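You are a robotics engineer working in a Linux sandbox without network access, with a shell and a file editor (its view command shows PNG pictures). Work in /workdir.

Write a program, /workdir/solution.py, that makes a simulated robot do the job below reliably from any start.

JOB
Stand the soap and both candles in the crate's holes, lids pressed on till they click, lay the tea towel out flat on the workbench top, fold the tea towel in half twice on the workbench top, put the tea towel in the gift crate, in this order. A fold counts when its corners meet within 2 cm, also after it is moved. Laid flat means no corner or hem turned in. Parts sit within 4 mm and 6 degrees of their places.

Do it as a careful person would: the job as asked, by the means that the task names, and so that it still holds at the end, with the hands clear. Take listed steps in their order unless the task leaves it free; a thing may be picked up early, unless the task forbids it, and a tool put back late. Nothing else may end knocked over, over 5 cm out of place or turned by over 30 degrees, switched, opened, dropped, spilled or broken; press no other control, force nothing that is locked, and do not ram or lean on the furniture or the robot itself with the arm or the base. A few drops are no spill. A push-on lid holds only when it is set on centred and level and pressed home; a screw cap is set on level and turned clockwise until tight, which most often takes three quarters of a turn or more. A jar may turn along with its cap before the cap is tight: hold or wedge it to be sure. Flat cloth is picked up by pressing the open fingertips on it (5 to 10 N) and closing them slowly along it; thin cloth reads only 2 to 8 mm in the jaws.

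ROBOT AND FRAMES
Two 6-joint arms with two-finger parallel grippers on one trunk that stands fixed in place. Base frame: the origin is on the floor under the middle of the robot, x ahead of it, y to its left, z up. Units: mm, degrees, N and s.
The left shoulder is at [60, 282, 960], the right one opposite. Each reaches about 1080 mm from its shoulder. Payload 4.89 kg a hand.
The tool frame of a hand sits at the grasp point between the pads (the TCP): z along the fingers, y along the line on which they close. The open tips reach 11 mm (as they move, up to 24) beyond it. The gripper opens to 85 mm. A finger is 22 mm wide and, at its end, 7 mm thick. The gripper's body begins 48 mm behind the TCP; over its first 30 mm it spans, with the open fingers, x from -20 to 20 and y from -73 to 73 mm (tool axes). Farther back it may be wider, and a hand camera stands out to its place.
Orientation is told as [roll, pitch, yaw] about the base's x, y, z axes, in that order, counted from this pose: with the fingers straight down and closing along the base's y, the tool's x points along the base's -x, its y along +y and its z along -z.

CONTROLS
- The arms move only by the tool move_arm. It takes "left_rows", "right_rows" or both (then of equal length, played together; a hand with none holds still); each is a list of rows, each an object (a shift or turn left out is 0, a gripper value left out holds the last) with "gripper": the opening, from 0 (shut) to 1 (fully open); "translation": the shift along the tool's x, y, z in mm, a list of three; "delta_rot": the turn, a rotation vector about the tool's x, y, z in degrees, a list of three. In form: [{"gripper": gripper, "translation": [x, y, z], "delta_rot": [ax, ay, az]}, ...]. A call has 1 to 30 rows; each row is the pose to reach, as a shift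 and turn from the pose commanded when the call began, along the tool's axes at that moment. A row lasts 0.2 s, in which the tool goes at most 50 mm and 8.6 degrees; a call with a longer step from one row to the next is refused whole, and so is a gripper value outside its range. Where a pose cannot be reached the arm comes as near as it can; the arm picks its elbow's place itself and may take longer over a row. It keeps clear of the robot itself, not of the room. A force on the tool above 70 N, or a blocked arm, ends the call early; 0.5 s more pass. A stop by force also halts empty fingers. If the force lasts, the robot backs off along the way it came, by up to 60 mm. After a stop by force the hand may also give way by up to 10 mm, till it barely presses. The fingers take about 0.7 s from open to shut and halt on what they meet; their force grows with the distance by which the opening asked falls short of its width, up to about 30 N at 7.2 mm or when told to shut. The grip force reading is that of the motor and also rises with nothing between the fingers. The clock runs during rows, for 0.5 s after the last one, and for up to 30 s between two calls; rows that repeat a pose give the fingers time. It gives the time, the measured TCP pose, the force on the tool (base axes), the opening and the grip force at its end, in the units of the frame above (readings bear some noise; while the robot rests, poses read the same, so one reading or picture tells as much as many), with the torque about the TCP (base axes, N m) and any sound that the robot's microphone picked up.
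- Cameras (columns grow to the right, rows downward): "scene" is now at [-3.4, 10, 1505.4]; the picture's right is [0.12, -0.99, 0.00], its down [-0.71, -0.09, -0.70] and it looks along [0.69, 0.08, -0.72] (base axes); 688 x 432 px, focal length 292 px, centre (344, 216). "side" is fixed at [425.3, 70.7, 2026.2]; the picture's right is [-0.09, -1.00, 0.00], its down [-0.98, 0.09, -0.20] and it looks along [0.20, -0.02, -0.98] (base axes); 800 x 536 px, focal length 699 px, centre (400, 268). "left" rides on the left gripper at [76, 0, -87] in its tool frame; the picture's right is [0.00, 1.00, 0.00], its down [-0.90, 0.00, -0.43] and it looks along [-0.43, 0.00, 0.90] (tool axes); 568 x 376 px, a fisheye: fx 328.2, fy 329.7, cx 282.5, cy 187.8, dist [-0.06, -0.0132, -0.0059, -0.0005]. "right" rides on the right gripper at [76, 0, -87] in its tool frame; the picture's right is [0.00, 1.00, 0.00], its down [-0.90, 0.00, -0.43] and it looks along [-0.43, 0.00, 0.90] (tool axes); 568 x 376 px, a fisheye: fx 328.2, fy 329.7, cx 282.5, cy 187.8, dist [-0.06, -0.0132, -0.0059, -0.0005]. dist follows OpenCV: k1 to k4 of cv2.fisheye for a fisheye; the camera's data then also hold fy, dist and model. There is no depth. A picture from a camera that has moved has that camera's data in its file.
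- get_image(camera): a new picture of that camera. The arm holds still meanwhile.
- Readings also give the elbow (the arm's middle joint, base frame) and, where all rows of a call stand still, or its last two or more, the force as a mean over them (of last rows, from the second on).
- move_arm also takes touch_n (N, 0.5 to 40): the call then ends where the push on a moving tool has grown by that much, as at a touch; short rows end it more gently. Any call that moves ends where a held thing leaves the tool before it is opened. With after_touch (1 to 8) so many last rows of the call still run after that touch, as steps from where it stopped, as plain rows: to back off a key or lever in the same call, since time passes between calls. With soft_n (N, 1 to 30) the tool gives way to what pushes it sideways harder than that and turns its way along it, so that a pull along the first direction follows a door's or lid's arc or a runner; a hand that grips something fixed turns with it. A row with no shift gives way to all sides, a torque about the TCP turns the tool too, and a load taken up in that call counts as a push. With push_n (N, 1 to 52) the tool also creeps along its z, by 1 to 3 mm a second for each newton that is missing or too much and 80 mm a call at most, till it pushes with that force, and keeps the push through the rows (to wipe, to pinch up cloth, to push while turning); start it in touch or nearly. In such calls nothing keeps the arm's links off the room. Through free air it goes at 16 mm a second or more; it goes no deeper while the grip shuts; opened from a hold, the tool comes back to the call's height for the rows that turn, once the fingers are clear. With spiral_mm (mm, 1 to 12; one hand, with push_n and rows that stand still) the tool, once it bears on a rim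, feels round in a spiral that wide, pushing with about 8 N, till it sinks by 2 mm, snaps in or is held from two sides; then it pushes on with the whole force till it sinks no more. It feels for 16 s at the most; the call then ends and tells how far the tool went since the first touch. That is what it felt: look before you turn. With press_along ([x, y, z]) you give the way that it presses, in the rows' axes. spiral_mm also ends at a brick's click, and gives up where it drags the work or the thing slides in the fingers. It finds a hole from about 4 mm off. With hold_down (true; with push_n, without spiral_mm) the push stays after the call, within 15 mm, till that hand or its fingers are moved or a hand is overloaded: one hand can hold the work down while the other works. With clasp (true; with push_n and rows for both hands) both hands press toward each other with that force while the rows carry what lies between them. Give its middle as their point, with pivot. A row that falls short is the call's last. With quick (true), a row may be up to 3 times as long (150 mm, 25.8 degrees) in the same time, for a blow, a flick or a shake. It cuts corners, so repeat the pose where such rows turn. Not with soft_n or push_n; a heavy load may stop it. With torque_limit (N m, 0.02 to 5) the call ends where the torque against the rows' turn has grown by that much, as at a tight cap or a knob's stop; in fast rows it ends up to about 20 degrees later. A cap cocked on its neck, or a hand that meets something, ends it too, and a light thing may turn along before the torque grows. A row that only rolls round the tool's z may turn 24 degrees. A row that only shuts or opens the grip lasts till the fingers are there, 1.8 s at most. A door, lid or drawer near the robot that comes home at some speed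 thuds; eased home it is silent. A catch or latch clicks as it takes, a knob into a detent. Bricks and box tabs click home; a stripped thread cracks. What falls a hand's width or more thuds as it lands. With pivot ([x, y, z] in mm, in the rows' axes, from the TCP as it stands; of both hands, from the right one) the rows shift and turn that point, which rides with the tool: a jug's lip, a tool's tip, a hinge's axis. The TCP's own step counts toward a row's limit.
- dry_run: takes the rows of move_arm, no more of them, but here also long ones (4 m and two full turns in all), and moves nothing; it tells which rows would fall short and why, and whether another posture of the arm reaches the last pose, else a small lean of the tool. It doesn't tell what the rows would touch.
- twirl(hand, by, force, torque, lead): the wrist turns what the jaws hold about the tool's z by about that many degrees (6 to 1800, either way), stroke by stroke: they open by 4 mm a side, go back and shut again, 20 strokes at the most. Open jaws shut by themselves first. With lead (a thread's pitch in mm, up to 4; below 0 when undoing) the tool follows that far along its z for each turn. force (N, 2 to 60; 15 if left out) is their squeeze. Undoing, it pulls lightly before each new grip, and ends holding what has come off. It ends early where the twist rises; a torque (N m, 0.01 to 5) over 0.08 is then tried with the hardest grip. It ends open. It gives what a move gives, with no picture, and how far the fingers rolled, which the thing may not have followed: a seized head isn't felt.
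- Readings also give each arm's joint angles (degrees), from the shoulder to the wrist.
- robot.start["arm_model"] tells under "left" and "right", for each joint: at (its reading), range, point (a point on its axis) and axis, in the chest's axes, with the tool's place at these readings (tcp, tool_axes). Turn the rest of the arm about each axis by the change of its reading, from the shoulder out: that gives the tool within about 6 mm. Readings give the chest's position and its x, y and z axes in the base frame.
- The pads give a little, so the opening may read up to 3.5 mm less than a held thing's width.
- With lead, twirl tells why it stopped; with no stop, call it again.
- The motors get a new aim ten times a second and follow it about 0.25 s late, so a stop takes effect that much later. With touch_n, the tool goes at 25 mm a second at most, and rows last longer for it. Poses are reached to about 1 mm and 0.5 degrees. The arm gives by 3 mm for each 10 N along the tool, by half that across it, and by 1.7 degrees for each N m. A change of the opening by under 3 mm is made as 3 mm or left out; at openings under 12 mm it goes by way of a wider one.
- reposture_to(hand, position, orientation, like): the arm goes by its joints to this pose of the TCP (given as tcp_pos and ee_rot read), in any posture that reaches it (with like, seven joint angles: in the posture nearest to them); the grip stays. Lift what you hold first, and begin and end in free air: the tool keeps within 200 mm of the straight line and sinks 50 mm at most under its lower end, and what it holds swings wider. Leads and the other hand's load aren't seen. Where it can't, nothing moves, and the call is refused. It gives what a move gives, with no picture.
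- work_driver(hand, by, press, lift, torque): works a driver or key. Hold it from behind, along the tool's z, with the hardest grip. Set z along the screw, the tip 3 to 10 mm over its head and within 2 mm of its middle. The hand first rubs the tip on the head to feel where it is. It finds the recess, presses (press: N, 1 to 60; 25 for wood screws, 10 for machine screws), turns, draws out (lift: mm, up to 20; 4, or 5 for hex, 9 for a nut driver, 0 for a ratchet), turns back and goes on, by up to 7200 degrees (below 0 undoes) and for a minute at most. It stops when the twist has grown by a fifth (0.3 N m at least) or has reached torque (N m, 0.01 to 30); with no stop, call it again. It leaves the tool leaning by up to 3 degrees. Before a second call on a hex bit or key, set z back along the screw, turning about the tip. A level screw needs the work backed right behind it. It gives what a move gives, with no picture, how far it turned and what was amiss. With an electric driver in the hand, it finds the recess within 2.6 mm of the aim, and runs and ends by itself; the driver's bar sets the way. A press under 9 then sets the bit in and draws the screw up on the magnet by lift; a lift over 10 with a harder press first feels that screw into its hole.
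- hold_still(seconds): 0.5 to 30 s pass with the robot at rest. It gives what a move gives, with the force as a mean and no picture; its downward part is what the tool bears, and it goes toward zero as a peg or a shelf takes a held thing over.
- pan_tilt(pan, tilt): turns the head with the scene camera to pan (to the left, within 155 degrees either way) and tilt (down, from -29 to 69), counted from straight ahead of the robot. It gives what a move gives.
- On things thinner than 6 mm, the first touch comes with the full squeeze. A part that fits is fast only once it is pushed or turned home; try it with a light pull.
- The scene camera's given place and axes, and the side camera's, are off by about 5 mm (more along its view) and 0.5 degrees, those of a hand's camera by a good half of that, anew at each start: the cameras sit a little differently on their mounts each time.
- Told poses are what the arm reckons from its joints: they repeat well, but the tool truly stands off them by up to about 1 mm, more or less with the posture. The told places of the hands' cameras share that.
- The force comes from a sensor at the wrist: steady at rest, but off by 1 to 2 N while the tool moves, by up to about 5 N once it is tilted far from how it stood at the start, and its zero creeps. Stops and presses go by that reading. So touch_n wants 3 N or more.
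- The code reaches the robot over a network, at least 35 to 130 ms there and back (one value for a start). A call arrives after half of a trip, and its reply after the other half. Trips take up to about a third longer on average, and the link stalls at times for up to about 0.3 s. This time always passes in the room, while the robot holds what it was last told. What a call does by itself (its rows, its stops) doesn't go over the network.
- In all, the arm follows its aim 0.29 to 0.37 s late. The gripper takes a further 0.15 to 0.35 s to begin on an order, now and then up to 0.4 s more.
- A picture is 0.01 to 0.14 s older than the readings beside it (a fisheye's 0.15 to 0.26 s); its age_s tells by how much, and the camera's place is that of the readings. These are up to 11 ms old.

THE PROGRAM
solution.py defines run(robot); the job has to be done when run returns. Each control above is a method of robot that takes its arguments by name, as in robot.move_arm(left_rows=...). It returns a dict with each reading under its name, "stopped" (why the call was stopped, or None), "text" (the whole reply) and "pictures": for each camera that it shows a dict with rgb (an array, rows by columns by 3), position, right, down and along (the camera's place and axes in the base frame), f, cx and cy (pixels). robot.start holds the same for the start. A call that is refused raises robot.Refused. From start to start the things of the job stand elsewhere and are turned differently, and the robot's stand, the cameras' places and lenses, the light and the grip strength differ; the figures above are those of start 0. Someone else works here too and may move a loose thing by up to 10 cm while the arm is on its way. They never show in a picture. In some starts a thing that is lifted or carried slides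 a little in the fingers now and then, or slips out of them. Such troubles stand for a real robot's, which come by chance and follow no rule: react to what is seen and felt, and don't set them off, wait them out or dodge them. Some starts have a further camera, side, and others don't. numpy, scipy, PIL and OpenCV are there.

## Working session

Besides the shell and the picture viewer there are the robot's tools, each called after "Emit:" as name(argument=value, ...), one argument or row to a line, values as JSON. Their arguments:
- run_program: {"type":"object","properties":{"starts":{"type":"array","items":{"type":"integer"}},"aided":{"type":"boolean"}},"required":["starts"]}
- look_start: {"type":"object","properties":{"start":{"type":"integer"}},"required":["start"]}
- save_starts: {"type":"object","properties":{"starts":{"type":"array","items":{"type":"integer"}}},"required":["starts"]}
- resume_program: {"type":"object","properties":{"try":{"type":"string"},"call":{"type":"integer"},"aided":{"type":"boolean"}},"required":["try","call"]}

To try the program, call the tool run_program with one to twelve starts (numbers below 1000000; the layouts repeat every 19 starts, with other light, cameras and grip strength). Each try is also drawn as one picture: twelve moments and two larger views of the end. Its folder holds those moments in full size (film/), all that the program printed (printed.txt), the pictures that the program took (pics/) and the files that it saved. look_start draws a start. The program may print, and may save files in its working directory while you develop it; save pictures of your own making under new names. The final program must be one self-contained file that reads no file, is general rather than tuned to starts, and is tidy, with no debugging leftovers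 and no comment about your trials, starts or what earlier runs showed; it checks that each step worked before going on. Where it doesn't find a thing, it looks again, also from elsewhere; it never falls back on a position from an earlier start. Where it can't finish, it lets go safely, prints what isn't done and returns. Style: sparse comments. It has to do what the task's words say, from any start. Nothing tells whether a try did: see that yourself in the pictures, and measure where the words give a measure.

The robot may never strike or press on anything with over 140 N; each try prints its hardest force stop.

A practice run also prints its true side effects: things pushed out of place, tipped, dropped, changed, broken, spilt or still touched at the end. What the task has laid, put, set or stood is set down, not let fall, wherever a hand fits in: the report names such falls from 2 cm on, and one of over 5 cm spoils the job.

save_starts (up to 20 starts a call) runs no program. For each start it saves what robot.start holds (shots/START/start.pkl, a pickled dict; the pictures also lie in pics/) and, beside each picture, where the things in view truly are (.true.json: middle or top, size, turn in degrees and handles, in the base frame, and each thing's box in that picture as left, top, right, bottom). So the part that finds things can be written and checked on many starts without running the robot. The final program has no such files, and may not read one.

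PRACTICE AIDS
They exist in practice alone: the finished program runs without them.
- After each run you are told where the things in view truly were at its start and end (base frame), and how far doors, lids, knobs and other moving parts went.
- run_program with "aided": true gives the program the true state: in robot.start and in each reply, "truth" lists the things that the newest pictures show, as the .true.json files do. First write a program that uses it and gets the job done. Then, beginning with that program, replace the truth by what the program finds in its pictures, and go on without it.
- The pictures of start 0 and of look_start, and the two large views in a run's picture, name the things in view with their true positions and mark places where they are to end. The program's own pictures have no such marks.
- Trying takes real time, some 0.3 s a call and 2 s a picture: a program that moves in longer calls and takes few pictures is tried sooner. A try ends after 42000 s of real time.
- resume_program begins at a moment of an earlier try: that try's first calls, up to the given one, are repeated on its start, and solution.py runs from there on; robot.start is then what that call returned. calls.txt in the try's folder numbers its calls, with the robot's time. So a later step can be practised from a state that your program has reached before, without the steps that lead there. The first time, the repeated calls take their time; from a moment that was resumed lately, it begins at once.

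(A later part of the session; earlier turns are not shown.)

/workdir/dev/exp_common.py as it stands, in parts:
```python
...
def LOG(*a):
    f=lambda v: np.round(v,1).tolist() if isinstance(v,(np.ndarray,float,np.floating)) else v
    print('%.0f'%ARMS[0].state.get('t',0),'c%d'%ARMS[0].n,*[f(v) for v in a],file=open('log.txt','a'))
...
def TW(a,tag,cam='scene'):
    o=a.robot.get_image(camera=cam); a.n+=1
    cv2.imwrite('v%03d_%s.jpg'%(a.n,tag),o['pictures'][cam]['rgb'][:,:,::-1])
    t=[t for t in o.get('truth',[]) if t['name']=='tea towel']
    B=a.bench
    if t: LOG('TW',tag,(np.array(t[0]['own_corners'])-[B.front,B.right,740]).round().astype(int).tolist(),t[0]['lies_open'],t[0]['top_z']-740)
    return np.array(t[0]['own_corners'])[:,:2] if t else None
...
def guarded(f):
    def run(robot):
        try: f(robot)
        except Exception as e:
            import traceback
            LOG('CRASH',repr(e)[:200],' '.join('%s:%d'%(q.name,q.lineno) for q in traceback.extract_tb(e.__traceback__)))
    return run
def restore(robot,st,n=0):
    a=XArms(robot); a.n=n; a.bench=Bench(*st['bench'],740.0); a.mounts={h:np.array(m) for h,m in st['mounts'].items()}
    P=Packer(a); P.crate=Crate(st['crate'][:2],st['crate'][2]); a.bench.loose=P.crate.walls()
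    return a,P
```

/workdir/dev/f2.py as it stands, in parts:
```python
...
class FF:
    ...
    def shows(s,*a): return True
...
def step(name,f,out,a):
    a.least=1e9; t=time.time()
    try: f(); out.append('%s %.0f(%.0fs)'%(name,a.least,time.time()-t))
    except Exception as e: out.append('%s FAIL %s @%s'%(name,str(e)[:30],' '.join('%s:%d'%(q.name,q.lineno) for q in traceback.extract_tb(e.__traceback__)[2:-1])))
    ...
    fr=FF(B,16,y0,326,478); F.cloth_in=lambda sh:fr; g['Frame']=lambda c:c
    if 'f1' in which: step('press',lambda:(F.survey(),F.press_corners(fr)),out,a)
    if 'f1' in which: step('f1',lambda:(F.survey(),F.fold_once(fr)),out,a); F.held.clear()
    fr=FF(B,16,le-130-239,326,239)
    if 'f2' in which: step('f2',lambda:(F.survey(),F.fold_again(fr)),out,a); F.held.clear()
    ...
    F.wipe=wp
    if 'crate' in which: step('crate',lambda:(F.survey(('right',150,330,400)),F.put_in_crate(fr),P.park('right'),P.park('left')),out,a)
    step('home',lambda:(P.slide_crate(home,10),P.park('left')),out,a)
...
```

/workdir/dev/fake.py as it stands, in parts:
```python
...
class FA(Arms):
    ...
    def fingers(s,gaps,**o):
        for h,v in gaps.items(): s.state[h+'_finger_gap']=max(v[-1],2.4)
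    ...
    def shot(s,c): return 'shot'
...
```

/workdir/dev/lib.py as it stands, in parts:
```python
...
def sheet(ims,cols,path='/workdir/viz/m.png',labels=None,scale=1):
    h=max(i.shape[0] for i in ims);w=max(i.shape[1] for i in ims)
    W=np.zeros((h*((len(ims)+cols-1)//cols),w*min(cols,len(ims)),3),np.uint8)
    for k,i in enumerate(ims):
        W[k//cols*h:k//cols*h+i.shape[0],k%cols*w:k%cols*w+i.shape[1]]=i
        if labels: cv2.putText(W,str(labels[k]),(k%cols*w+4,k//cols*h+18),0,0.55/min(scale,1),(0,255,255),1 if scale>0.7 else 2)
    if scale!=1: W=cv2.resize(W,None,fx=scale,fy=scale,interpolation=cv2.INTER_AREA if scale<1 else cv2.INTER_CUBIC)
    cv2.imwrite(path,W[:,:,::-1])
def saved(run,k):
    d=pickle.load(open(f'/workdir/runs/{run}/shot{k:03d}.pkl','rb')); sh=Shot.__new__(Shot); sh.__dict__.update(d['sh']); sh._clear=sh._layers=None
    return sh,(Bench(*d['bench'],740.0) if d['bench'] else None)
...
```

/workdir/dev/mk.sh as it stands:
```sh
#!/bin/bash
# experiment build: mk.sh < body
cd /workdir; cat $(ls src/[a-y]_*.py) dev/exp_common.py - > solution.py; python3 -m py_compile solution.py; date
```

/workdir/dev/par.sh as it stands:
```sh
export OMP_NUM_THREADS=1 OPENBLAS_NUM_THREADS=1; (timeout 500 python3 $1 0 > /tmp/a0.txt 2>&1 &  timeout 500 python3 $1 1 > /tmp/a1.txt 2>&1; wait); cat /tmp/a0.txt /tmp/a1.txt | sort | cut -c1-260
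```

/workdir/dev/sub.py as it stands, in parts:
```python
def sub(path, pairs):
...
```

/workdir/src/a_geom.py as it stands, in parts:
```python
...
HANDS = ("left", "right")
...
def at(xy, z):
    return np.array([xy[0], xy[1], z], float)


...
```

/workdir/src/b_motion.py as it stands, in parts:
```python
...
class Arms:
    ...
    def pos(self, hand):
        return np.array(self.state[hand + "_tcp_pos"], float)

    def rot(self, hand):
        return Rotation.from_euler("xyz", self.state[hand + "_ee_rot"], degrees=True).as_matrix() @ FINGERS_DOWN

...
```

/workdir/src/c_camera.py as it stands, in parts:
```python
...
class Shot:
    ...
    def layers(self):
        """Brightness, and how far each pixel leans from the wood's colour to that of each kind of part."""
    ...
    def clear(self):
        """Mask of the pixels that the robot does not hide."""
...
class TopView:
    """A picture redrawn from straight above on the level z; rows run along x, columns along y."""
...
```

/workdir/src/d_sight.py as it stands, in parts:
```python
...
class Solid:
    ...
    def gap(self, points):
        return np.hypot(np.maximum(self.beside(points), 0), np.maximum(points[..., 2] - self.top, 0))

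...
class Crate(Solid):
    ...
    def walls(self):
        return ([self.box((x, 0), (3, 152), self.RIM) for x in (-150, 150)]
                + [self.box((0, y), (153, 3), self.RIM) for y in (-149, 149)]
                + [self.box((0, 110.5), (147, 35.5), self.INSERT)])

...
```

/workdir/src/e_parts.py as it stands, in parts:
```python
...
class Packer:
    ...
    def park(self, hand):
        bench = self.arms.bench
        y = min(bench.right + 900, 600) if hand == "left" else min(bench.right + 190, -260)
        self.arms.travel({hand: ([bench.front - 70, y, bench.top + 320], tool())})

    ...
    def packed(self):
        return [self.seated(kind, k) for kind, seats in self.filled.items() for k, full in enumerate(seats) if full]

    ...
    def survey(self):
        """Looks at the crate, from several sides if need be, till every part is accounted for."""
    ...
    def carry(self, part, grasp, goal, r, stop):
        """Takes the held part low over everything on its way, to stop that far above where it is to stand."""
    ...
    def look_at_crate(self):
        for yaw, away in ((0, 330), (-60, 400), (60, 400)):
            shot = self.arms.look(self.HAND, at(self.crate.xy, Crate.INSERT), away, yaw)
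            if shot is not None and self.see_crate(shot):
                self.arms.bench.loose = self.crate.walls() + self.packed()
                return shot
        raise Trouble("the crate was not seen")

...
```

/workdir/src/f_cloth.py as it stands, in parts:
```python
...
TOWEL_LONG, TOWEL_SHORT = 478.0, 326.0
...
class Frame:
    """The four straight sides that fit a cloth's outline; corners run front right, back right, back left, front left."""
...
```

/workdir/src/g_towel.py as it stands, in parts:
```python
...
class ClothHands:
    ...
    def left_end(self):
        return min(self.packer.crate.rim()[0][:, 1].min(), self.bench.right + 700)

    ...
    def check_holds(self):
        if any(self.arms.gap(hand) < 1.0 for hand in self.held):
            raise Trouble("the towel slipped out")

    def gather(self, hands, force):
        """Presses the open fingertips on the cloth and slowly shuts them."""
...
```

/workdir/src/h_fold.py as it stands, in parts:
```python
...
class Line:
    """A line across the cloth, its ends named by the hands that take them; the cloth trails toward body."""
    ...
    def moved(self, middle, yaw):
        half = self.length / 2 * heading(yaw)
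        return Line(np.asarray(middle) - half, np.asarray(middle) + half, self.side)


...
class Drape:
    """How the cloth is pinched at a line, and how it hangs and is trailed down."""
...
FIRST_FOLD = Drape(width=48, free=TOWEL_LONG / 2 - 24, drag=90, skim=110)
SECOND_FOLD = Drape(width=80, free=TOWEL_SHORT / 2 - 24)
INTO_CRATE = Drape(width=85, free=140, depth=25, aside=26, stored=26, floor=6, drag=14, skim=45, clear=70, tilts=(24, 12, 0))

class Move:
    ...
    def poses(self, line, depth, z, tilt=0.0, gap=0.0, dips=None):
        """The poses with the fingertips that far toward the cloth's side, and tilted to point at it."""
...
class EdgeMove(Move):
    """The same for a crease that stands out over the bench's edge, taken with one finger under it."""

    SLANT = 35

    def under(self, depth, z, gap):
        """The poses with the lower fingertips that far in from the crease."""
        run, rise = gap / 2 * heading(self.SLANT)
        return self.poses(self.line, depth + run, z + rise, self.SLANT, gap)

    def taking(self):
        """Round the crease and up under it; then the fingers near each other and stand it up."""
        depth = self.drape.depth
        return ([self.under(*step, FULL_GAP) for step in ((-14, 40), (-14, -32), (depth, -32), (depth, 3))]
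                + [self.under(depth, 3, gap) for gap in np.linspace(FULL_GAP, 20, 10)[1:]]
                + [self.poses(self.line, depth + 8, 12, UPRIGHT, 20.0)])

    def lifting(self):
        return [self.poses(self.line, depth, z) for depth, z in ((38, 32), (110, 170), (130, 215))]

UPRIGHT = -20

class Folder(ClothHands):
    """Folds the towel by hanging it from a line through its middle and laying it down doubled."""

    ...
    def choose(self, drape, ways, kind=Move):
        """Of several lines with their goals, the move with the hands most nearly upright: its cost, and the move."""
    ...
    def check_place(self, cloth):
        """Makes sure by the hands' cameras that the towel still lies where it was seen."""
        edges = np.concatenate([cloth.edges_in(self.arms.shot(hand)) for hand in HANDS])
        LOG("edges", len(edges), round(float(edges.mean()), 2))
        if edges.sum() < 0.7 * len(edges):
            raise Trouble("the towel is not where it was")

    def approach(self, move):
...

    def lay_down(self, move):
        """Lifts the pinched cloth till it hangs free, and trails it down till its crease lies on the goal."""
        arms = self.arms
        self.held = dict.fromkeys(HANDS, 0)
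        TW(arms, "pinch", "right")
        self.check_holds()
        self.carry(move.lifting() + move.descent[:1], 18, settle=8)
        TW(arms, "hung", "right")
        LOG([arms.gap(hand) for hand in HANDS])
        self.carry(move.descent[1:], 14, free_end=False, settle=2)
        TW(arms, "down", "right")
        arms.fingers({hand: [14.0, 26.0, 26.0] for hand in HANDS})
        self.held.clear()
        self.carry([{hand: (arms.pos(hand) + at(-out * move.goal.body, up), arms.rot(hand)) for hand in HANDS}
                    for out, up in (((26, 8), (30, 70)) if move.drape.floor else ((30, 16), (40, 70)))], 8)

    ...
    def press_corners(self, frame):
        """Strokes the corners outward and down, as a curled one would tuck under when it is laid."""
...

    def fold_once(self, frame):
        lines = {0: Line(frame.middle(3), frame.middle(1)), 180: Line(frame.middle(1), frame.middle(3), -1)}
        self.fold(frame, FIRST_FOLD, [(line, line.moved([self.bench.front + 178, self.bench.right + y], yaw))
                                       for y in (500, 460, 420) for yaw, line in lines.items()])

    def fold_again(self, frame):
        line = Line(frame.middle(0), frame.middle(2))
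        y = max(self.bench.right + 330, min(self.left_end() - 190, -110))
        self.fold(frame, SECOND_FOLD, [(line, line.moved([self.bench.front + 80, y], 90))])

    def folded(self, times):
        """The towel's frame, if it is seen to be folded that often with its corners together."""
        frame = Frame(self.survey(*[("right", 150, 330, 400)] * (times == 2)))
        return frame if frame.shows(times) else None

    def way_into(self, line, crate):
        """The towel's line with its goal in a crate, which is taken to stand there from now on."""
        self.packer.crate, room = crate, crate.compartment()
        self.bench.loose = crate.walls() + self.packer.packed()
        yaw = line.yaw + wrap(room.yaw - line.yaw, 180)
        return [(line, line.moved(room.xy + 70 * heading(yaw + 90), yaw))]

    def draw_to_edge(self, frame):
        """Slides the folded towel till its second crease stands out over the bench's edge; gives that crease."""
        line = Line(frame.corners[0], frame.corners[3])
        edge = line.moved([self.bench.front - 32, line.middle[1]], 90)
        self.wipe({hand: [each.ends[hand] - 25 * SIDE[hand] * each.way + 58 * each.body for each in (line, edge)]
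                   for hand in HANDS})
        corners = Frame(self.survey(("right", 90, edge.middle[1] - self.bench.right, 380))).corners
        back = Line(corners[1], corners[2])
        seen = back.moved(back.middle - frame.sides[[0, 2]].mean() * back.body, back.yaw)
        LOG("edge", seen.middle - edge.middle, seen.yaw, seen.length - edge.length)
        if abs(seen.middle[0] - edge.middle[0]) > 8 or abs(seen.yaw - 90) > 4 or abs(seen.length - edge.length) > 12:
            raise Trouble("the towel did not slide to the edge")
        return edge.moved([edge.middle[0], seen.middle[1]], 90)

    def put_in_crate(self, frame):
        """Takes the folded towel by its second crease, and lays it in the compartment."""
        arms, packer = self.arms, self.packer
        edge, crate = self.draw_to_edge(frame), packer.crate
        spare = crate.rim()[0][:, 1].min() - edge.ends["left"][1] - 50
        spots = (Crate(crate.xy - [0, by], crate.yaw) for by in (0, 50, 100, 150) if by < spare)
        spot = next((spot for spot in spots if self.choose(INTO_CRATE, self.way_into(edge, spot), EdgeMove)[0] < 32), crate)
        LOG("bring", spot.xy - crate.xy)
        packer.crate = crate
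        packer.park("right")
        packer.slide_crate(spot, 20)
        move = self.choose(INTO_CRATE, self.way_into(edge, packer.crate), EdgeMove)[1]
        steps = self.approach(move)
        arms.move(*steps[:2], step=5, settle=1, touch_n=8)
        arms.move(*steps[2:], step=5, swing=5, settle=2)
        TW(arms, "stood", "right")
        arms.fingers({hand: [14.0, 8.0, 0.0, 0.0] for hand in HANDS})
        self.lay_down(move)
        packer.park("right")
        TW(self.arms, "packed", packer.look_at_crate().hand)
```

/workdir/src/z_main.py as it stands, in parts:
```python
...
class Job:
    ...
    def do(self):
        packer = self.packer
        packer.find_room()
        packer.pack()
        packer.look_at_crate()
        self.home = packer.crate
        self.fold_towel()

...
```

```bash
cd /workdir; cp src/h_fold.py dev/h_fold_048.py; cd dev; python3 - <<'EOF'
from sub import sub
p='/workdir/src/h_fold.py'
sub(p,[
('SECOND_FOLD = Drape(width=80, free=TOWEL_SHORT / 2 - 24)\n','SECOND_FOLD = Drape(width=85, free=TOWEL_SHORT - 25, depth=25, aside=26, stored=25)\n'),
('''    """The same for a crease that stands out over the bench's edge, taken with one finger under it."""

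    SLANT = 35
''','''    """The same for an edge that stands out over the bench's front, taken with one finger under all its layers."""

    SLANT, UPRIGHT = 35, -20
'''),
('''in from the crease."""''','''in from the edge."""'''),
('"""Round the crease and up','"""Round the edge and up'),
('12, UPRIGHT, 20.0','12, self.UPRIGHT, 20.0'),
('''
UPRIGHT = -20

''','''

class OverMove(EdgeMove):
    """Hangs the cloth in front of the bench, draws it back over the edge till it lies flat, and folds it forward."""

    def lifting(self):
        return [self.poses(self.line, depth, z) for depth, z in ((38, 32), (70, 200))]

    def trailing(self, first_tilt, last_tilt, dips):
        free, stored = self.drape.free, self.drape.stored
        middle = (free + stored) / 2
        return [self.poses(self.goal, depth, z, first_tilt + k * (last_tilt - first_tilt), 0.0, dips) for depth, z, k in (
            (-50, free + 25, 0), (-50, free - 35, 0), (0.35 * free, 0.5 * free, 0), (free - 55, 16, 0), (free, 10, 0),
            (free - 22, 42, 0), (middle, 122, 0), (stored + 70, 75, 0.4), (stored + 20, 30, 1), (stored, 10, 1))]


'''),
(('    def lay_down(self, move):','    def fold_once(self, frame):'),'''    def hang_up(self, move):
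        self.held = dict.fromkeys(HANDS, 0)
        TW(self.arms, "pinch", "right")
        self.check_holds()
        self.carry(move.lifting() + move.descent[:1], 18, settle=8)
        TW(self.arms, "hung", "right")
        LOG([self.arms.gap(hand) for hand in HANDS])

    def lay_down(self, move, descent):
        """Brings the held line down on its goal, and sweeps the fingers off it."""
        arms = self.arms
        self.carry(descent, 14, free_end=False, settle=2)
        TW(arms, "down", "right")
        arms.fingers({hand: [14.0, 26.0, 26.0] for hand in HANDS})
        self.held.clear()
        self.carry([{hand: (arms.pos(hand) + at(-out * move.goal.body, up), arms.rot(hand)) for hand in HANDS}
                    for out, up in (((26, 8), (30, 70)) if move.drape.floor else ((30, 16), (40, 70)))], 8)

    def take_edge(self, move):
        steps = self.approach(move)
        TW(self.arms, "over", "right")
        self.arms.move(*steps[:2], step=5, settle=1, touch_n=8)
        self.arms.move(*steps[2:], step=5, swing=5, settle=2)
        TW(self.arms, "stood", "right")
        self.arms.fingers({hand: [14.0, 8.0, 0.0, 0.0] for hand in HANDS})
        self.hang_up(move)

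'''),
(('    def fold_once(self, frame):','    def folded(self, times):'),'''    def fold_once(self, frame):
        """Pinches both ends of the middle line at once, and trails the hanging halves down."""
        lines = {0: Line(frame.middle(3), frame.middle(1)), 180: Line(frame.middle(1), frame.middle(3), -1)}
        move = self.choose(FIRST_FOLD, [(line, line.moved([self.bench.front + 178, self.bench.right + y], yaw))
                                        for y in (500, 460, 420) for yaw, line in lines.items()])[1]
        low = self.approach(move)[0]
        self.check_place(frame.cloth)
        self.arms.move(low, step=15)
        self.gather(HANDS, 10)
        self.hang_up(move)
        self.lay_down(move, move.descent[1:])

    def fold_again(self, frame):
        """Takes both layers by the front edge, turns the towel over, and lays that edge on the other one."""
        y = max(self.bench.right + 330, min(self.left_end() - 190, -110))
        edge = self.draw_to_edge(frame)
        drape = dataclasses.replace(SECOND_FOLD, free=frame.sides[[0, 2]].mean() - 29)
        move = self.choose(drape, [(edge, edge.moved([self.bench.front + x, y], 90)) for x in (22, 14)], OverMove)[1]
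        self.take_edge(move)
        self.carry(move.descent[1:5], 14, free_end=False, settle=2)
        TW(self.arms, "flat")
        self.carry(move.descent[5:8], 14, free_end=False, settle=3)
        TW(self.arms, "apex", "right")
        for hand in HANDS:
            self.arms.shot(hand)
        LOG("goal", move.goal.ends["right"] - [self.bench.front, self.bench.right], move.goal.ends["left"] - [self.bench.front, self.bench.right])
        self.lay_down(move, move.descent[8:])

'''),
('''        """Slides the folded towel till its second crease stands out over the bench's edge; gives that crease."""
        line = Line(frame.corners[0], frame.corners[3])''','''        """Slides the folded towel till its front edge stands out over that of the bench; gives that edge."""
        line, deep = Line(frame.corners[0], frame.corners[3]), frame.sides[[0, 2]].mean()'''),
('''("right", 90, edge.middle[1] - self.bench.right, 380))).corners''','''("right", 0.55 * deep, edge.middle[1] - self.bench.right, 280 + 0.6 * deep))).corners'''),
('back.middle - frame.sides[[0, 2]].mean() * back.body','back.middle - deep * back.body'),
('''by its second crease, and lays''','''by its open edge, and lays'''),
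(('        steps = self.approach(move)\n        arms.move(*steps[:2]','        packer.park("right")\n        TW(self.arms, "packed"'),'''        self.take_edge(move)
        self.lay_down(move, move.descent[1:])
'''),
('        arms, packer = self.arms, self.packer\n        edge, crate','        packer = self.packer\n        edge, crate'),
])
sub('/workdir/dev/f2.py',[
("    if 'f1' in which: step('press',lambda:(F.survey(),F.press_corners(fr)),out,a)\n",""),
(("    fr=FF(B,16,le-130-239,326,239)","    if 'crate' in which"),'''    ys=[v for v in logs if v[0]=='line']
    fr=FF(B,14,float(os.environ.get('Y',500))-239,330,239); fr.sides=np.array([330,239,330,239.])
    ow=F.wipe
    def wp(*v):
        ow(*v); fr.corners=fr.corners-[fr.corners[0,0]-B.front+32,0]
    F.wipe=wp
    if 'f2' in which: step('f2',lambda:(F.survey(),F.fold_again(fr)),out,a); F.held.clear()
    fr=FF(B,20,max(330,min(le-190,-110-B.right))-120,168,239); fr.sides=np.array([168,239,168,239.])
'''),
])
EOF
cat sub.py; sed -n '/^class Folder/,$p' ../src/h_fold.py | head -30; cat fake.py | head -60
```

```text
def sub(path, pairs):
    s=open(path).read()
    for a,b in pairs:
        if isinstance(a,tuple):
            i=s.index(a[0]); j=s.index(a[1],i) if a[1] else len(s); s=s[:i]+b+s[j:]
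        else:
            assert s.count(a)==1,(path,a,s.count(a)); s=s.replace(a,b)
    open(path,'w').write(s)
class Folder(ClothHands):
    """Folds the towel by hanging it from a line through its middle and laying it down doubled."""

    DIPS = sorted(itertools.product(range(-30, 31, 10), repeat=2), key=lambda dips: math.hypot(*dips))

    def choose(self, drape, ways, kind=Move):
        """Of several lines with their goals, the move with the hands most nearly upright: its cost, and the move."""
        best = (np.inf, None)
        for dips, (k, (line, goal)) in itertools.product(self.DIPS, enumerate(ways)):
            for turns in itertools.product((0, 180), repeat=2):
                cost, move = 2 * k + math.hypot(*dips), kind(drape, line, goal, dips, turns)
                tilt = move.plan(self.arms) if cost < best[0] else None
                if tilt is not None:
                    best = min(best, (cost + 1.2 * (drape.tilts[0] - tilt), move), key=lambda option: option[0])
        return best

    def check_place(self, cloth):
        """Makes sure by the hands' cameras that the towel still lies where it was seen."""
        edges = np.concatenate([cloth.edges_in(self.arms.shot(hand)) for hand in HANDS])
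        LOG("edges", len(edges), round(float(edges.mean()), 2))
        if edges.sum() < 0.7 * len(edges):
            raise Trouble("the towel is not where it was")

    def approach(self, move):
        if move is None:
            raise Trouble("there is no room to move the towel")
        LOG("line", round(move.line.yaw), move.turns, move.dips, move.info)
        for hand in HANDS:
            self.packer.park(hand)
        first, *rest = move.taking()
from lib import *
import builtins
g=Arms.play.__globals__
g['LOG']=lambda *a:None; g['TW']=lambda *a:None
class FR:
    start={}
    class Refused(Exception): pass
class FA(Arms):
    def __init__(s,B):
        super().__init__(FR); s.bench=B; s.state={'stopped':None}; s.least=1e9; s.rows=0; s.taut=None
        for h in HANDS: s.put(h,np.array([B.front-70,SIDE[h]*330,1060.]),tool()); s.state[h+'_finger_gap']=85; s.state[h+'_wrist_force']=[0,0,0]
    def put(s,h,p,r):
        s.state[h+'_tcp_pos']=np.array(p); s.state[h+'_ee_rot']=Rotation.from_matrix(r@FINGERS_DOWN.T).as_euler('xyz',degrees=True)
    def play(s,rows,**o):
        for row in rows:
            s.least=min(s.least,s.clearance(row)); s.rows+=1
            for h,(p,r,*gp) in row.items():
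                s.put(h,p,r)
                if gp: s.state[h+"_finger_gap"]=max(gp[0],2.4)
            if 'touch_n' in o and s.taut and dist(s.pos('left'),s.pos('right'))>s.taut[0]: s.taut.pop(0); return 'touch'
    def fingers(s,gaps,**o):
        for h,v in gaps.items(): s.state[h+'_finger_gap']=max(v[-1],2.4)
    def call(s,*a,**k): return s.state
    def shot(s,c): return 'shot'
def benches():
    return sorted({(round(true_bench(s).front),round(true_bench(s).right)) for s in range(19)})
def world(f,r):
    B=Bench(f,r,740.); a=FA(B); P=Packer(a); P.crate=Crate((f+210,r+640+153),90); B.loose=P.crate.walls(); return B,a,P
def corner(B,x,y,inw,left=True):
    e,h=heading(inw+45),heading(inw-45)
    return Corner(np.array([B.front+x,B.right+y],float),heading(inw),*( (h,e) if left else (e,h)),(80,80))
class FC:
    found=True
    def __init__(s,cs): s.corners=cs
    def covers(s,xy): return [True]
    def end_toward(s,w): return max(s.corners,key=lambda c:c.tip@w)

def _ex(s,cs):
    s.corners=cs; s.outline=np.array([c.tip+d for c in cs for d in ([0,0],[40,60],[90,100],[150,110])]).repeat(30,0); s.real=np.ones(len(s.outline),bool); s.middle=s.outline.mean(0) if cs else 0
FC.__init__=_ex
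FC.rim_at=lambda s,t:Corner(t,heading(-80))
```

```bash
cd /workdir; time STEPS=f2,crate bash dev/par.sh dev/f2.py
```

```text
 0 568 -530 room 18(0s) f2 11(2s) crate 18(15s) home 18(0s) [(line,90,(0,0),(0,0),(24,35,(0,0))),(bring,array([0.,-50.])),(line,90,(0,0),(0,0),(36,0,(0,0)))]
 1 518 -380 room 18(1s) f2 11(2s) crate 18(7s) home 18(1s) [(line,90,(0,0),(0,0),(24,35,(0,0))),(bring,array([0.,-50.])),(line,90,(0,0),(0,0),(36,24,(0,-10)))]
 2 418 -580 room 17(0s) f2 12(3s) crate 18(2s) home 17(1s) [(line,90,(0,0),(-20,30),(36,35,(-20,30))),(bring,array([0.,0.])),(line,90,(0,0),(0,10),(12,24,(0,10)))]
 3 468 -480 room 31(0s) f2 11(2s) crate 22(2s) home 31(0s) [(line,90,(0,0),(0,0),(24,35,(0,0))),(bring,array([0.,0.])),(line,90,(0,0),(0,0),(24,24,(0,0)))]
 4 518 -480 room 83(0s) f2 11(2s) crate 21(14s) home 21(0s) [(line,90,(0,0),(0,0),(24,35,(0,0))),(bring,array([0.,-50.])),(line,90,(0,0),(0,0),(36,0,(0,0)))]
 5 518 -480 room 33(1s) f2 11(2s) crate 22(2s) home 33(1s) [(line,90,(0,0),(0,0),(24,35,(0,0))),(bring,array([0.,0.])),(line,90,(0,0),(0,0),(24,24,(0,0)))]
 6 418 -430 room 18(0s) f2 11(2s) crate 18(5s) home 18(0s) [(line,90,(0,0),(0,0),(24,35,(0,0))),(bring,array([0.,0.])),(line,90,(0,0),(0,0),(36,0,(0,0)))]
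 7 418 -530 room 18(0s) f2 11(3s) crate 18(7s) home 18(0s) [(line,90,(0,0),(-10,20),(24,35,(-10,20))),(bring,array([0.,0.])),(line,90,(0,0),(0,10),(24,0,(0,10)))]
 8 518 -480 room 17(0s) f2 11(2s) crate 18(15s) home 17(0s) [(line,90,(0,0),(0,0),(24,35,(0,0))),(bring,array([0.,-50.])),(line,90,(0,0),(0,0),(36,0,(0,0)))]
 9 468 -480 room 18(1s) f2 11(2s) crate 18(2s) home 18(1s) [(line,90,(0,0),(0,0),(24,35,(0,0))),(bring,array([0.,0.])),(line,90,(0,0),(0,0),(24,24,(0,0)))]
10 418 -480 room 84(0s) f2 11(2s) crate 22(2s) home 31(0s) [(line,90,(0,0),(0,0),(24,35,(0,0))),(bring,array([0.,0.])),(line,90,(0,0),(0,10),(24,24,(0,10)))]
11 468 -380 room 18(0s) f2 11(2s) crate 16(14s) home 18(0s) [(line,90,(0,0),(0,0),(24,35,(0,0))),(bring,array([0.,-100.])),(line,90,(0,0),(0,0),(36,0,(0,0)))]
12 418 -480 room 18(0s) f2 11(2s) crate 18(9s) home 18(0s) [(line,90,(0,0),(0,0),(24,35,(0,0))),(bring,array([0.,0.])),(line,90,(0,0),(0,10),(36,0,(0,10)))]
13 418 -380 room 18(0s) f2 11(2s) crate 18(2s) home 18(0s) [(line,90,(0,0),(0,0),(24,35,(0,10))),(bring,array([0.,0.])),(line,90,(0,0),(0,0),(36,24,(0,0)))]
14 418 -430 room 18(0s) f2 11(2s) crate 18(5s) home 18(0s) [(line,90,(0,0),(0,0),(24,35,(0,0))),(bring,array([0.,0.])),(line,90,(0,0),(0,0),(36,0,(0,0)))]
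15 468 -480 room 18(1s) f2 11(2s) crate 18(2s) home 18(1s) [(line,90,(0,0),(0,0),(24,35,(0,0))),(bring,array([0.,0.])),(line,90,(0,0),(0,0),(24,24,(0,0)))]
16 568 -480 room 83(0s) f2 11(2s) crate 22(2s) home 31(0s) [(line,90,(0,0),(0,0),(24,35,(0,0))),(bring,array([0.,0.])),(line,90,(0,0),(0,0),(36,24,(0,-10)))]
17 468 -530 room 18(0s) f2 11(2s) crate 18(2s) home 18(0s) [(line,90,(0,0),(0,0),(24,35,(0,0))),(bring,array([0.,0.])),(line,90,(0,0),(0,0),(12,24,(0,0)))]
18 418 -530 room 52(1s) f2 11(3s) crate 22(2s) home 52(1s) [(line,90,(0,0),(-10,20),(24,35,(-10,20))),(bring,array([0.,0.])),(line,90,(0,0),(0,10),(12,24,(0,10)))]
real	1m38.523s
user	2m43.271s
sys	0m0.154s
```

```bash
cd /workdir; cat > /tmp/body.py <<'EOF'
ST={'bench':(420.0,-428.0),'crate':[618.4,365.1,90.4],'mounts':{'left':[0.38,3.2,6.0,0.07,0.13,-0.08],'right':[-1.59,0.73,-0.17,-0.16,0.17,0.13]}}
def main(robot):
    a,P=restore(robot,ST,209)
    for k in P.filled: P.filled[k]=[True]*len(P.filled[k])
    a.bench.loose=P.crate.walls()+P.packed()
    F=Folder(a,P)
    fr=Frame(F.survey()); LOG(fr.shows(1))
    F.fold_again(fr)
    fr=Frame(F.survey(("right",110,330,400))); LOG(fr.shows(2))
    F.put_in_crate(fr)
    P.park("right")
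    TW(a,"packed",P.look_at_crate().hand)
run=guarded(main)
EOF
bash dev/mk.sh < /tmp/body.py; sed -n '/def put_in_crate/,$p' src/h_fold.py
```

```text
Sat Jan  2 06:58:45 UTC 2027
    def put_in_crate(self, frame):
        """Takes the folded towel by its open edge, and lays it in the compartment."""
        packer = self.packer
        edge, crate = self.draw_to_edge(frame), packer.crate
        spare = crate.rim()[0][:, 1].min() - edge.ends["left"][1] - 50
        spots = (Crate(crate.xy - [0, by], crate.yaw) for by in (0, 50, 100, 150) if by < spare)
        spot = next((spot for spot in spots if self.choose(INTO_CRATE, self.way_into(edge, spot), EdgeMove)[0] < 32), crate)
        LOG("bring", spot.xy - crate.xy)
        packer.crate = crate
        packer.park("right")
        packer.slide_crate(spot, 20)
        move = self.choose(INTO_CRATE, self.way_into(edge, packer.crate), EdgeMove)[1]
        self.take_edge(move)
        self.lay_down(move, move.descent[1:])
        packer.park("right")
        TW(self.arms, "packed", packer.look_at_crate().hand)
```

Emit:
resume_program(
  try="032_start14",
  call=209,
  aided=true,
)

```text
start 14: the program ran to its end; ended at 653 s after 75 calls; force stops 0; side effects: none; picture: runs/049_start14/film.png
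truly, at the start (base frame, mm): green potted candle middle [626.0, 171.0, 770.0], turned 86.0 degrees; green potted candle middle [638.0, 354.0, 770.0], turned 86.0 degrees; purple soap bar middle [659.0, 261.0, 770.0], turned 94.0 degrees; wooden candle lid middle [724.0, 186.0, 756.0], turned 86.0 degrees; wooden candle lid middle [734.0, 326.0, 756.0], turned 86.0 degrees; tea towel middle [684.0, -299.0, 765.0], its own corners [[678.0, -331.0, 741.0], [769.0, -223.0, 741.0], [653.0, -237.0, 763.0], [548.0, -383.0, 741.0]], 18% lying open; workbench top top [648.0, 160.0, 740.0], turned -90.0 degrees; gift crate top [679.0, 259.0, 746.0], turned 86.0 degrees; ribbon rack leaflet middle [851.0, -60.0, 991.0], turned -90.0 degrees; gift crate middle [644.0, 262.0, 756.0], turned 86.0 degrees; candle pyramid leaflet middle [851.0, 380.0, 991.0], turned -90.0 degrees
truly, at the end (base frame, mm): green potted candle middle [509.0, 266.0, 770.0], turned 90.0 degrees; green potted candle middle [507.0, 461.0, 770.0], turned 105.0 degrees; purple soap bar middle [508.0, 362.0, 770.0], turned 90.0 degrees; wooden candle lid middle [509.0, 266.0, 797.0], turned 90.0 degrees; wooden candle lid middle [507.0, 461.0, 797.0], turned 89.0 degrees; tea towel middle [671.0, 339.0, 756.0], its own corners [[582.0, 242.0, 755.0], [585.0, 244.0, 747.0], [575.0, 276.0, 747.0], [586.0, 262.0, 747.0]], 24% lying open; workbench top top [648.0, 160.0, 740.0], turned -90.0 degrees; gift crate top [653.0, 364.0, 746.0], turned 90.0 degrees; gift crate middle [618.0, 364.0, 756.0], turned 90.0 degrees; candle pyramid leaflet middle [851.0, 380.0, 991.0], turned -90.0 degrees; yellow baby t-shirt middle [678.0, 650.0, 763.0], its own corners (two of the hem, then the upper outer ends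) [[734.0, 601.0, 775.0], [582.0, 600.0, 742.0], [664.0, 746.0, 741.0], [753.0, 618.0, 767.0]], the middle of its top edge [745.0, 605.0, 742.0], 25% lying open
```

```bash
cd /workdir; cut -c1-200 runs/049_start14/log.txt; cd runs/049_start14; python3 - <<'EOF'
import cv2,numpy as np,glob
n=sorted(glob.glob('v*.jpg'))
im=[cv2.putText(cv2.resize(cv2.imread(x),(480,318)),x[:-4],(5,20),0,0.7,(0,255,0),2) for x in n]
while len(im)%4: im.append(im[0]*0)
cv2.imwrite('/workdir/viz/m.png',np.vstack([np.hstack(im[i:i+4]) for i in range(0,len(im),4)]))
EOF
```

```text
470 c213 TW survey [[19, 257, 6], [15, 263, 1], [342, 257, 1], [343, 256, 3]] 0.5 11.0
470 c213 frame [14.2, 253.1] [329.5, 240.1, 328.0, 243.1] skew 1.3 stray 5.5 blunt 6.3
470 c213 True
480 c217 wiped [[0.6, 0.5, 2.1], [0.4, 0.7, 1.8]] [[1.0, -1.0, 6.0], [1.0, -0.0, 5.0]]
487 c222 TW survey [[-27, 258, 2], [-28, 264, -9], [296, 257, 1], [297, 256, 3]] 0.5 11.0
487 c222 edge [2.4, 1.1] 89.6 -3.3
487 c222 line 90 (0, 0) (0, 0) (24, 35, (0, 0))
495 c226 TW over [[-27, 258, 2], [-28, 264, -9], [296, 257, 1], [297, 256, 3]] 0.5 11.0
508 c229 TW stood [[10, 271, 37], [0, 270, 33], [296, 257, 1], [297, 256, 3]] 0.5 41.0
515 c231 TW pinch [[10, 270, 36], [7, 270, 31], [292, 257, 1], [293, 257, 3]] 0.5 38.0
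522 c233 TW hung [[-38, 224, 348], [-36, 224, 341], [-11, 229, 16], [-8, 217, 27]] 0.1 349.0
522 c233 [2.8, 2.8]
532 c236 TW flat [[312, 223, 34], [314, 223, 27], [21, 244, 1], [31, 231, 1]] 0.5 34.0
538 c238 TW apex [[106, 222, 100], [108, 222, 93], [20, 245, 1], [29, 232, 1]] 0.3 100.0
538 c240 goal [22.0, 208.4] [22.0, 451.6]
542 c242 TW down [[33, 224, 33], [36, 225, 25], [13, 245, 1], [22, 232, 1]] 0.3 33.0
555 c248 TW survey [[14, 217, 11], [15, 221, 1], [3, 246, 2], [12, 233, 1]] 0.3 23.0
555 c248 frame [10.7, 215.1] [160.0, 247.2, 177.6, 260.0] skew 16.5 stray 20.5 blunt 26.4
555 c248 False
566 c252 wiped [[0.5, 0.5, 3.2], [2.0, 0.3, 4.0]] [[1.0, -0.0, 5.0], [1.0, 0.0, 5.0]]
572 c257 TW survey [[-27, 217, 10], [-26, 221, -1], [-38, 246, -6], [-28, 233, -7]] 0.3 23.0
572 c257 edge [0.4, -4.8] 86.1 -10.8
572 c257 bring [0.0, 0.0]
582 c260 slide [-0.1, -0.0] -0.0
582 c260 line 90 (0, 0) (0, 0) (36, 0, (0, 0))
592 c264 TW over [[-27, 217, 10], [-26, 221, -1], [-38, 246, -6], [-28, 233, -7]] 0.3 23.0
605 c267 TW stood [[9, 220, 37], [1, 221, 32], [0, 256, 39], [-1, 240, 30]] 0.2 39.0
617 c269 TW pinch [[11, 219, 37], [6, 221, 31], [9, 255, 38], [6, 241, 29]] 0.2 38.0
629 c272 TW hung [[330, 672, 234], [333, 673, 226], [328, 707, 231], [335, 693, 223]] 0.1 235.0
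629 c272 [2.3, 3.9]
635 c274 TW down [[193, 673, 45], [191, 675, 37], [190, 707, 46], [191, 694, 35]] 0.2 46.0
650 c280 TW packed [[162, 670, 15], [165, 672, 7], [155, 704, 7], [166, 690, 7]] 0.2 40.0
653 c284 TW packed [[162, 670, 15], [165, 672, 7], [155, 704, 7], [166, 690, 7]] 0.2 40.0
```

View /workdir/viz/m.png

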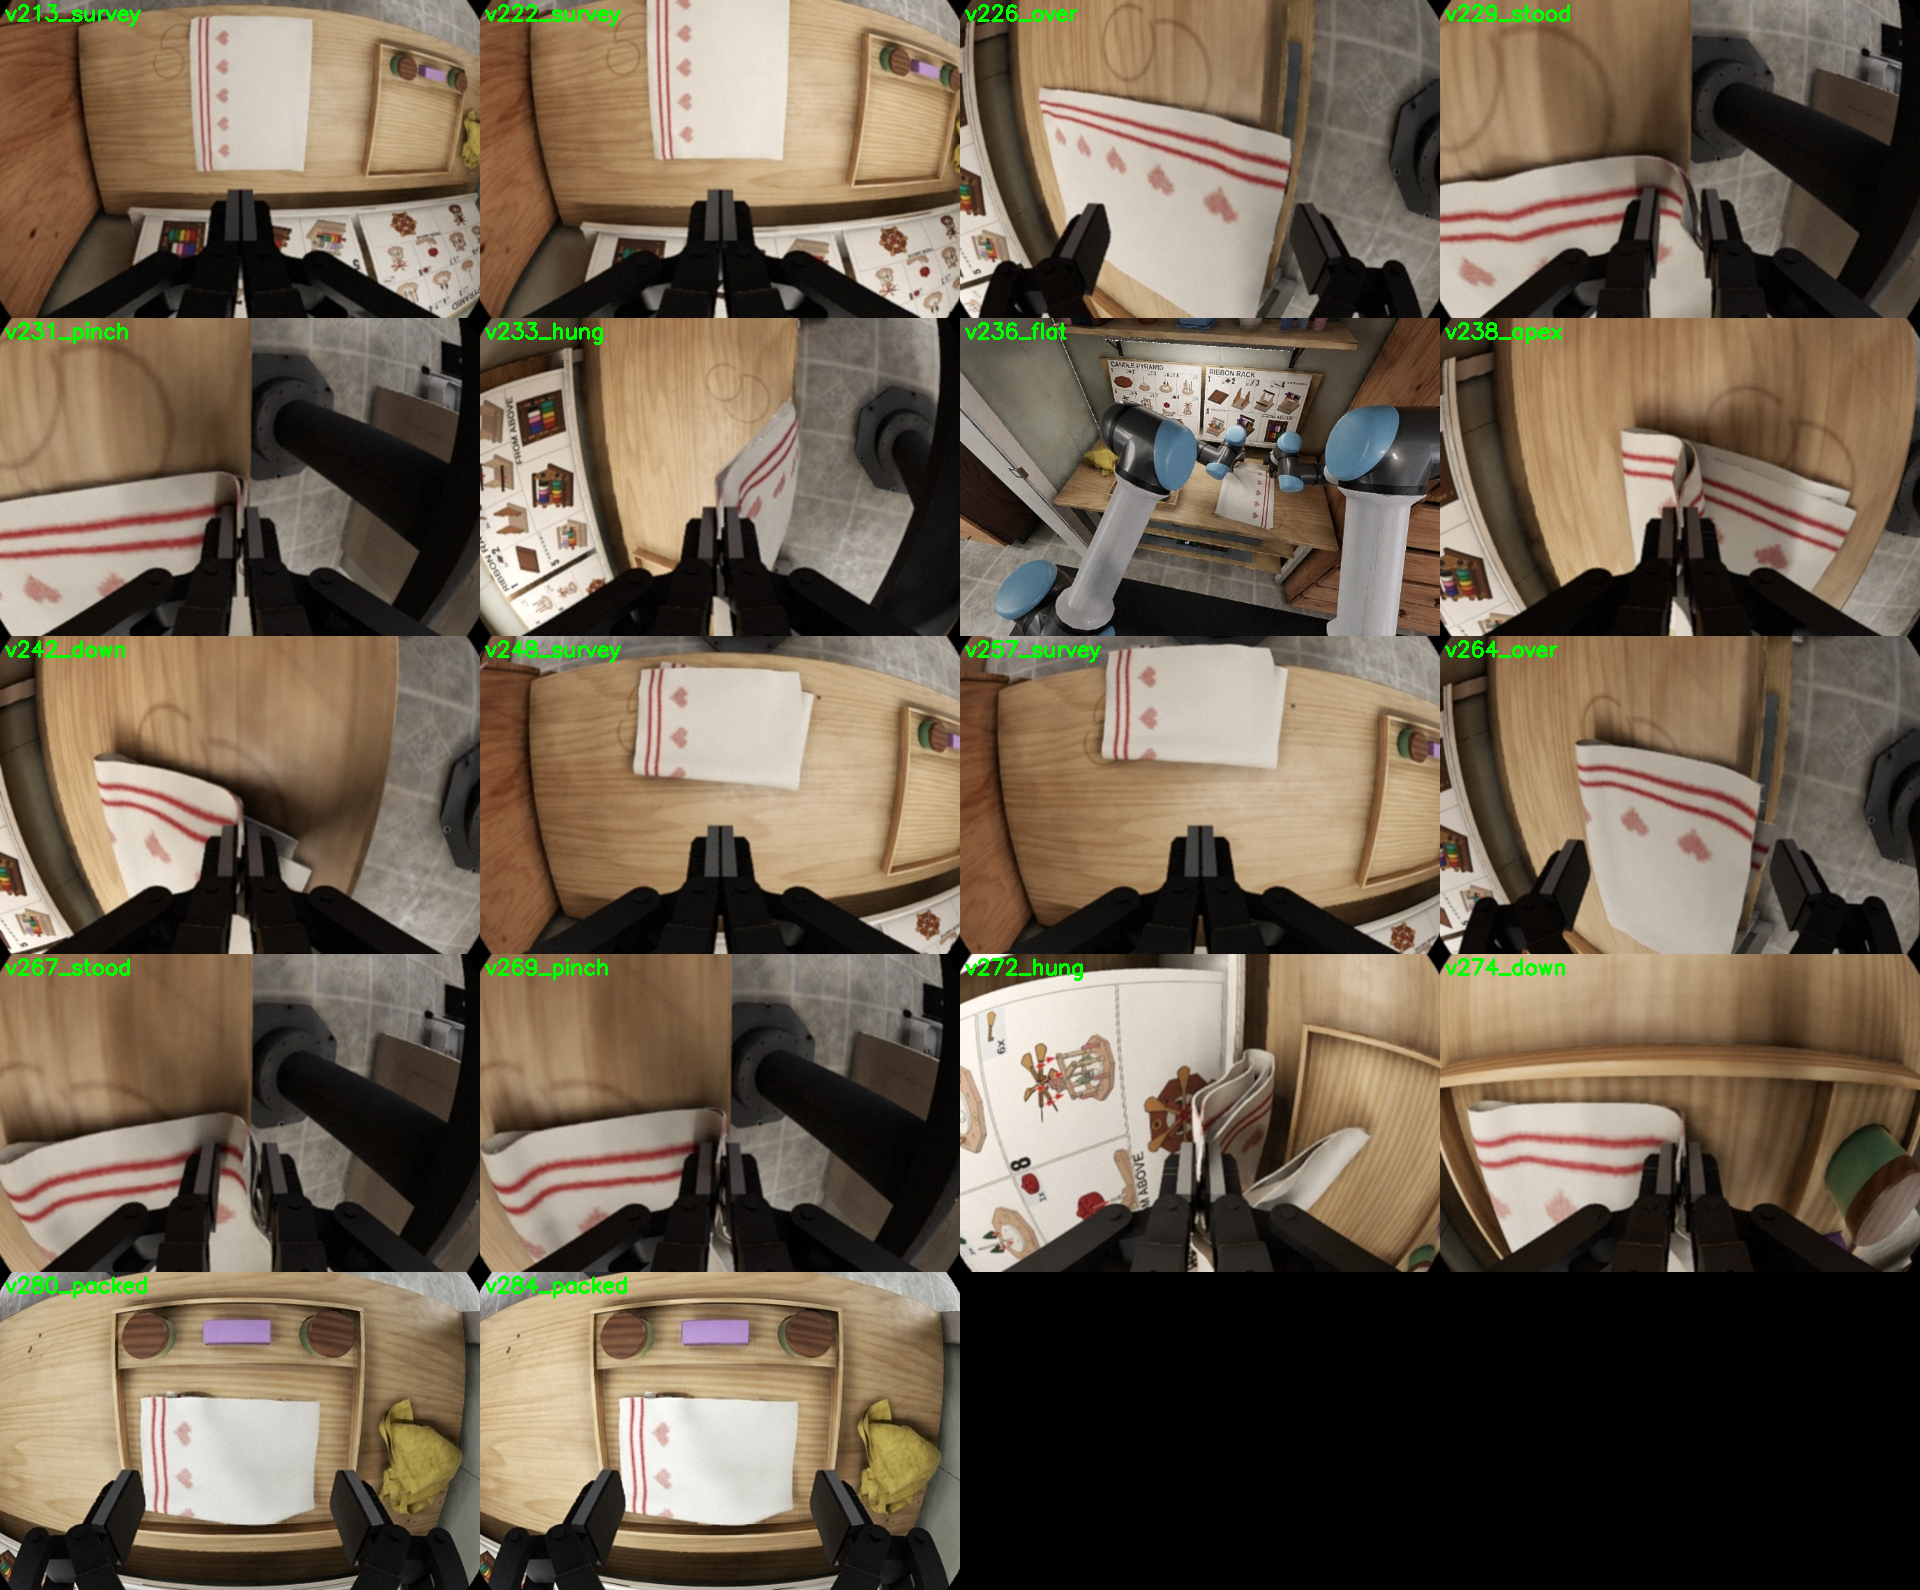

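```bash
cd /workdir/dev; cat lib.py tv.py; ls ../runs/049_start14/*.pkl
```

```text
import glob,json,pickle,sys,os
sys.path.insert(0,'/workdir/dev')
exec(''.join(open(f).read() for f in sorted(glob.glob('/workdir/src/[a-z]_*.py'))))
from room import things
def rot_of(r): return Rotation.from_euler('xyz',r,degrees=True).as_matrix()@FINGERS_DOWN
def start_shot(s,cam):
    st=pickle.load(open(f'/workdir/shots/{s}/start.pkl','rb'))
    poses={h:(np.array(st[h+'_tcp_pos']),rot_of(st[h+'_ee_rot'])) for h in HANDS}
    return Shot(st['pictures'][cam],poses,{h:st[h+'_finger_gap'] for h in HANDS},cam if cam in HANDS else None)
def true_bench(s):
    b=[t for t in things(s%19) if t['name']=='workbench top'][0]['top']
    return Bench(b[0]-229.5,b[1]-590,740.0)
def file_shot(path,gap=85):
    c=json.load(open(path.replace('.png','.json'))); c['rgb']=cv2.imread(path)[:,:,::-1].copy()
    cam=path.split('_')[-1][:-4]
    if cam not in HANDS: return Shot(c)
    A=np.column_stack([c[k] for k in('right','down','along')]); M=np.array([[0,1,0],[-.9025,0,-.4307],[-.4307,0,.9025]]).T
    R=A@M.T; p=np.array(c['position'])-R@[76,0,-87]
    return Shot(c,{cam:(p,R)},{cam:gap},cam)
def draw_cloth(cl,marks=(),ymax=760):
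    v=cl.view; im=v.rgb.clip(0,255).astype(np.uint8).copy(); im[~cl.seen]//=2
    f=lambda p:tuple(int(round(t)) for t in ((np.array(p[:2])-v.low)/v.step)[::-1])
    if cl.found:
        for p,r in zip(cl.outline[::2],cl.real[::2]): cv2.circle(im,f(p),0,(0,160,0) if r else (255,0,255))
        for c in cl.corners:
            cv2.circle(im,f(c.tip),5,(0,0,255) if c.true else (255,255,0),1)
            if c.true:
                cv2.line(im,f(c.tip),f(c.tip+c.hem*c.hem_run),(255,0,0)); cv2.line(im,f(c.tip),f(c.tip+c.edge*c.edge_run),(0,0,255))
    for m in marks: cv2.drawMarker(im,f(m),(0,255,255),0,8)
    return np.ascontiguousarray(im[:,:ymax][::-1,::-1])
def sheet(ims,cols,path='/workdir/viz/m.png',labels=None,scale=1):
    h=max(i.shape[0] for i in ims);w=max(i.shape[1] for i in ims)
    W=np.zeros((h*((len(ims)+cols-1)//cols),w*min(cols,len(ims)),3),np.uint8)
    for k,i in enumerate(ims):
        W[k//cols*h:k//cols*h+i.shape[0],k%cols*w:k%cols*w+i.shape[1]]=i
        if labels: cv2.putText(W,str(labels[k]),(k%cols*w+4,k//cols*h+18),0,0.55/min(scale,1),(0,255,255),1 if scale>0.7 else 2)
    if scale!=1: W=cv2.resize(W,None,fx=scale,fy=scale,interpolation=cv2.INTER_AREA if scale<1 else cv2.INTER_CUBIC)
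    cv2.imwrite(path,W[:,:,::-1])
def saved(run,k):
    d=pickle.load(open(f'/workdir/runs/{run}/shot{k:03d}.pkl','rb')); sh=Shot.__new__(Shot); sh.__dict__.update(d['sh']); sh._clear=sh._layers=None
    return sh,(Bench(*d['bench'],740.0) if d['bench'] else None)
def true_crate(s):
    c=[t for t in things(s%19) if t['name']=='gift crate' and 'centre' in t][0]; return Crate(c['centre'][:2],c['yaw'])
from lib import *
import re
# tv.py cols scale run:k,k -> top view of the shot just before call k, with the outline and the true corners
ims=[];L=[]
for a in sys.argv[3:]:
    run,ks=a.split(':')
    have=sorted(int(f[-7:-4]) for f in glob.glob(f'/workdir/runs/{run}/shot*.pkl'))
    log=open(f'/workdir/runs/{run}/log.txt').read()
    for k in ks.split(','):
        k=int(k); j=max(h for h in have if h<=k)
        sh,B=saved(run,j)
        m=re.search(r' c%d TW \w+ (\[\[.*\]\])'%k,log)
        marks=[np.array(c[:2])+[B.front,B.right] for c in eval(m.group(1))] if m else []
        ims+= [draw_cloth(Cloth(sh,B),marks)[-410:,-680:]]; L+=[run[4:]+' %d'%j]
sheet(ims,int(sys.argv[1]),labels=L,scale=float(sys.argv[2]))
../runs/049_start14/shot212.pkl
../runs/049_start14/shot221.pkl
../runs/049_start14/shot239.pkl
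../runs/049_start14/shot240.pkl
../runs/049_start14/shot247.pkl
../runs/049_start14/shot256.pkl
../runs/049_start14/shot260.pkl
../runs/049_start14/shot279.pkl
../runs/049_start14/shot283.pkl
```

```bash
cd /workdir/dev; cat > tv2.py <<'EOF'
from lib import *
# tv2.py cols scale run:k,k  -> top views with a 50 mm grid (x -50..350 up, y from y0)
ims=[];L=[]
y0=int(os.environ.get('Y0',170)); y1=int(os.environ.get('Y1',530)); x1=int(os.environ.get('X1',350))
for a in sys.argv[3:]:
    run,ks=a.split(':')
    for k in ks.split(','):
        sh,B=saved(run,int(k))
        v=TopView(sh,(B.front-50,B.right+y0),(B.front+x1,B.right+y1),741,0.5)
        im=v.rgb.clip(0,255).astype(np.uint8).copy(); im[~v.seen]//=2
        for x in range(0,x1,50): im[(x+50)*2,::6]=(0,0,255)
        for y in range(-(-y0//50)*50,y1,50): im[::6,(y-y0)*2]=(0,0,255)
        ims.append(np.ascontiguousarray(im[::-1,::-1])); L.append(run[4:]+' '+k)
sheet(ims,int(sys.argv[1]),labels=L,scale=float(sys.argv[2]))
EOF
python3 tv2.py 3 0.88 049_start14:212,221,239,240,247,256
```

```text
(no output)
```

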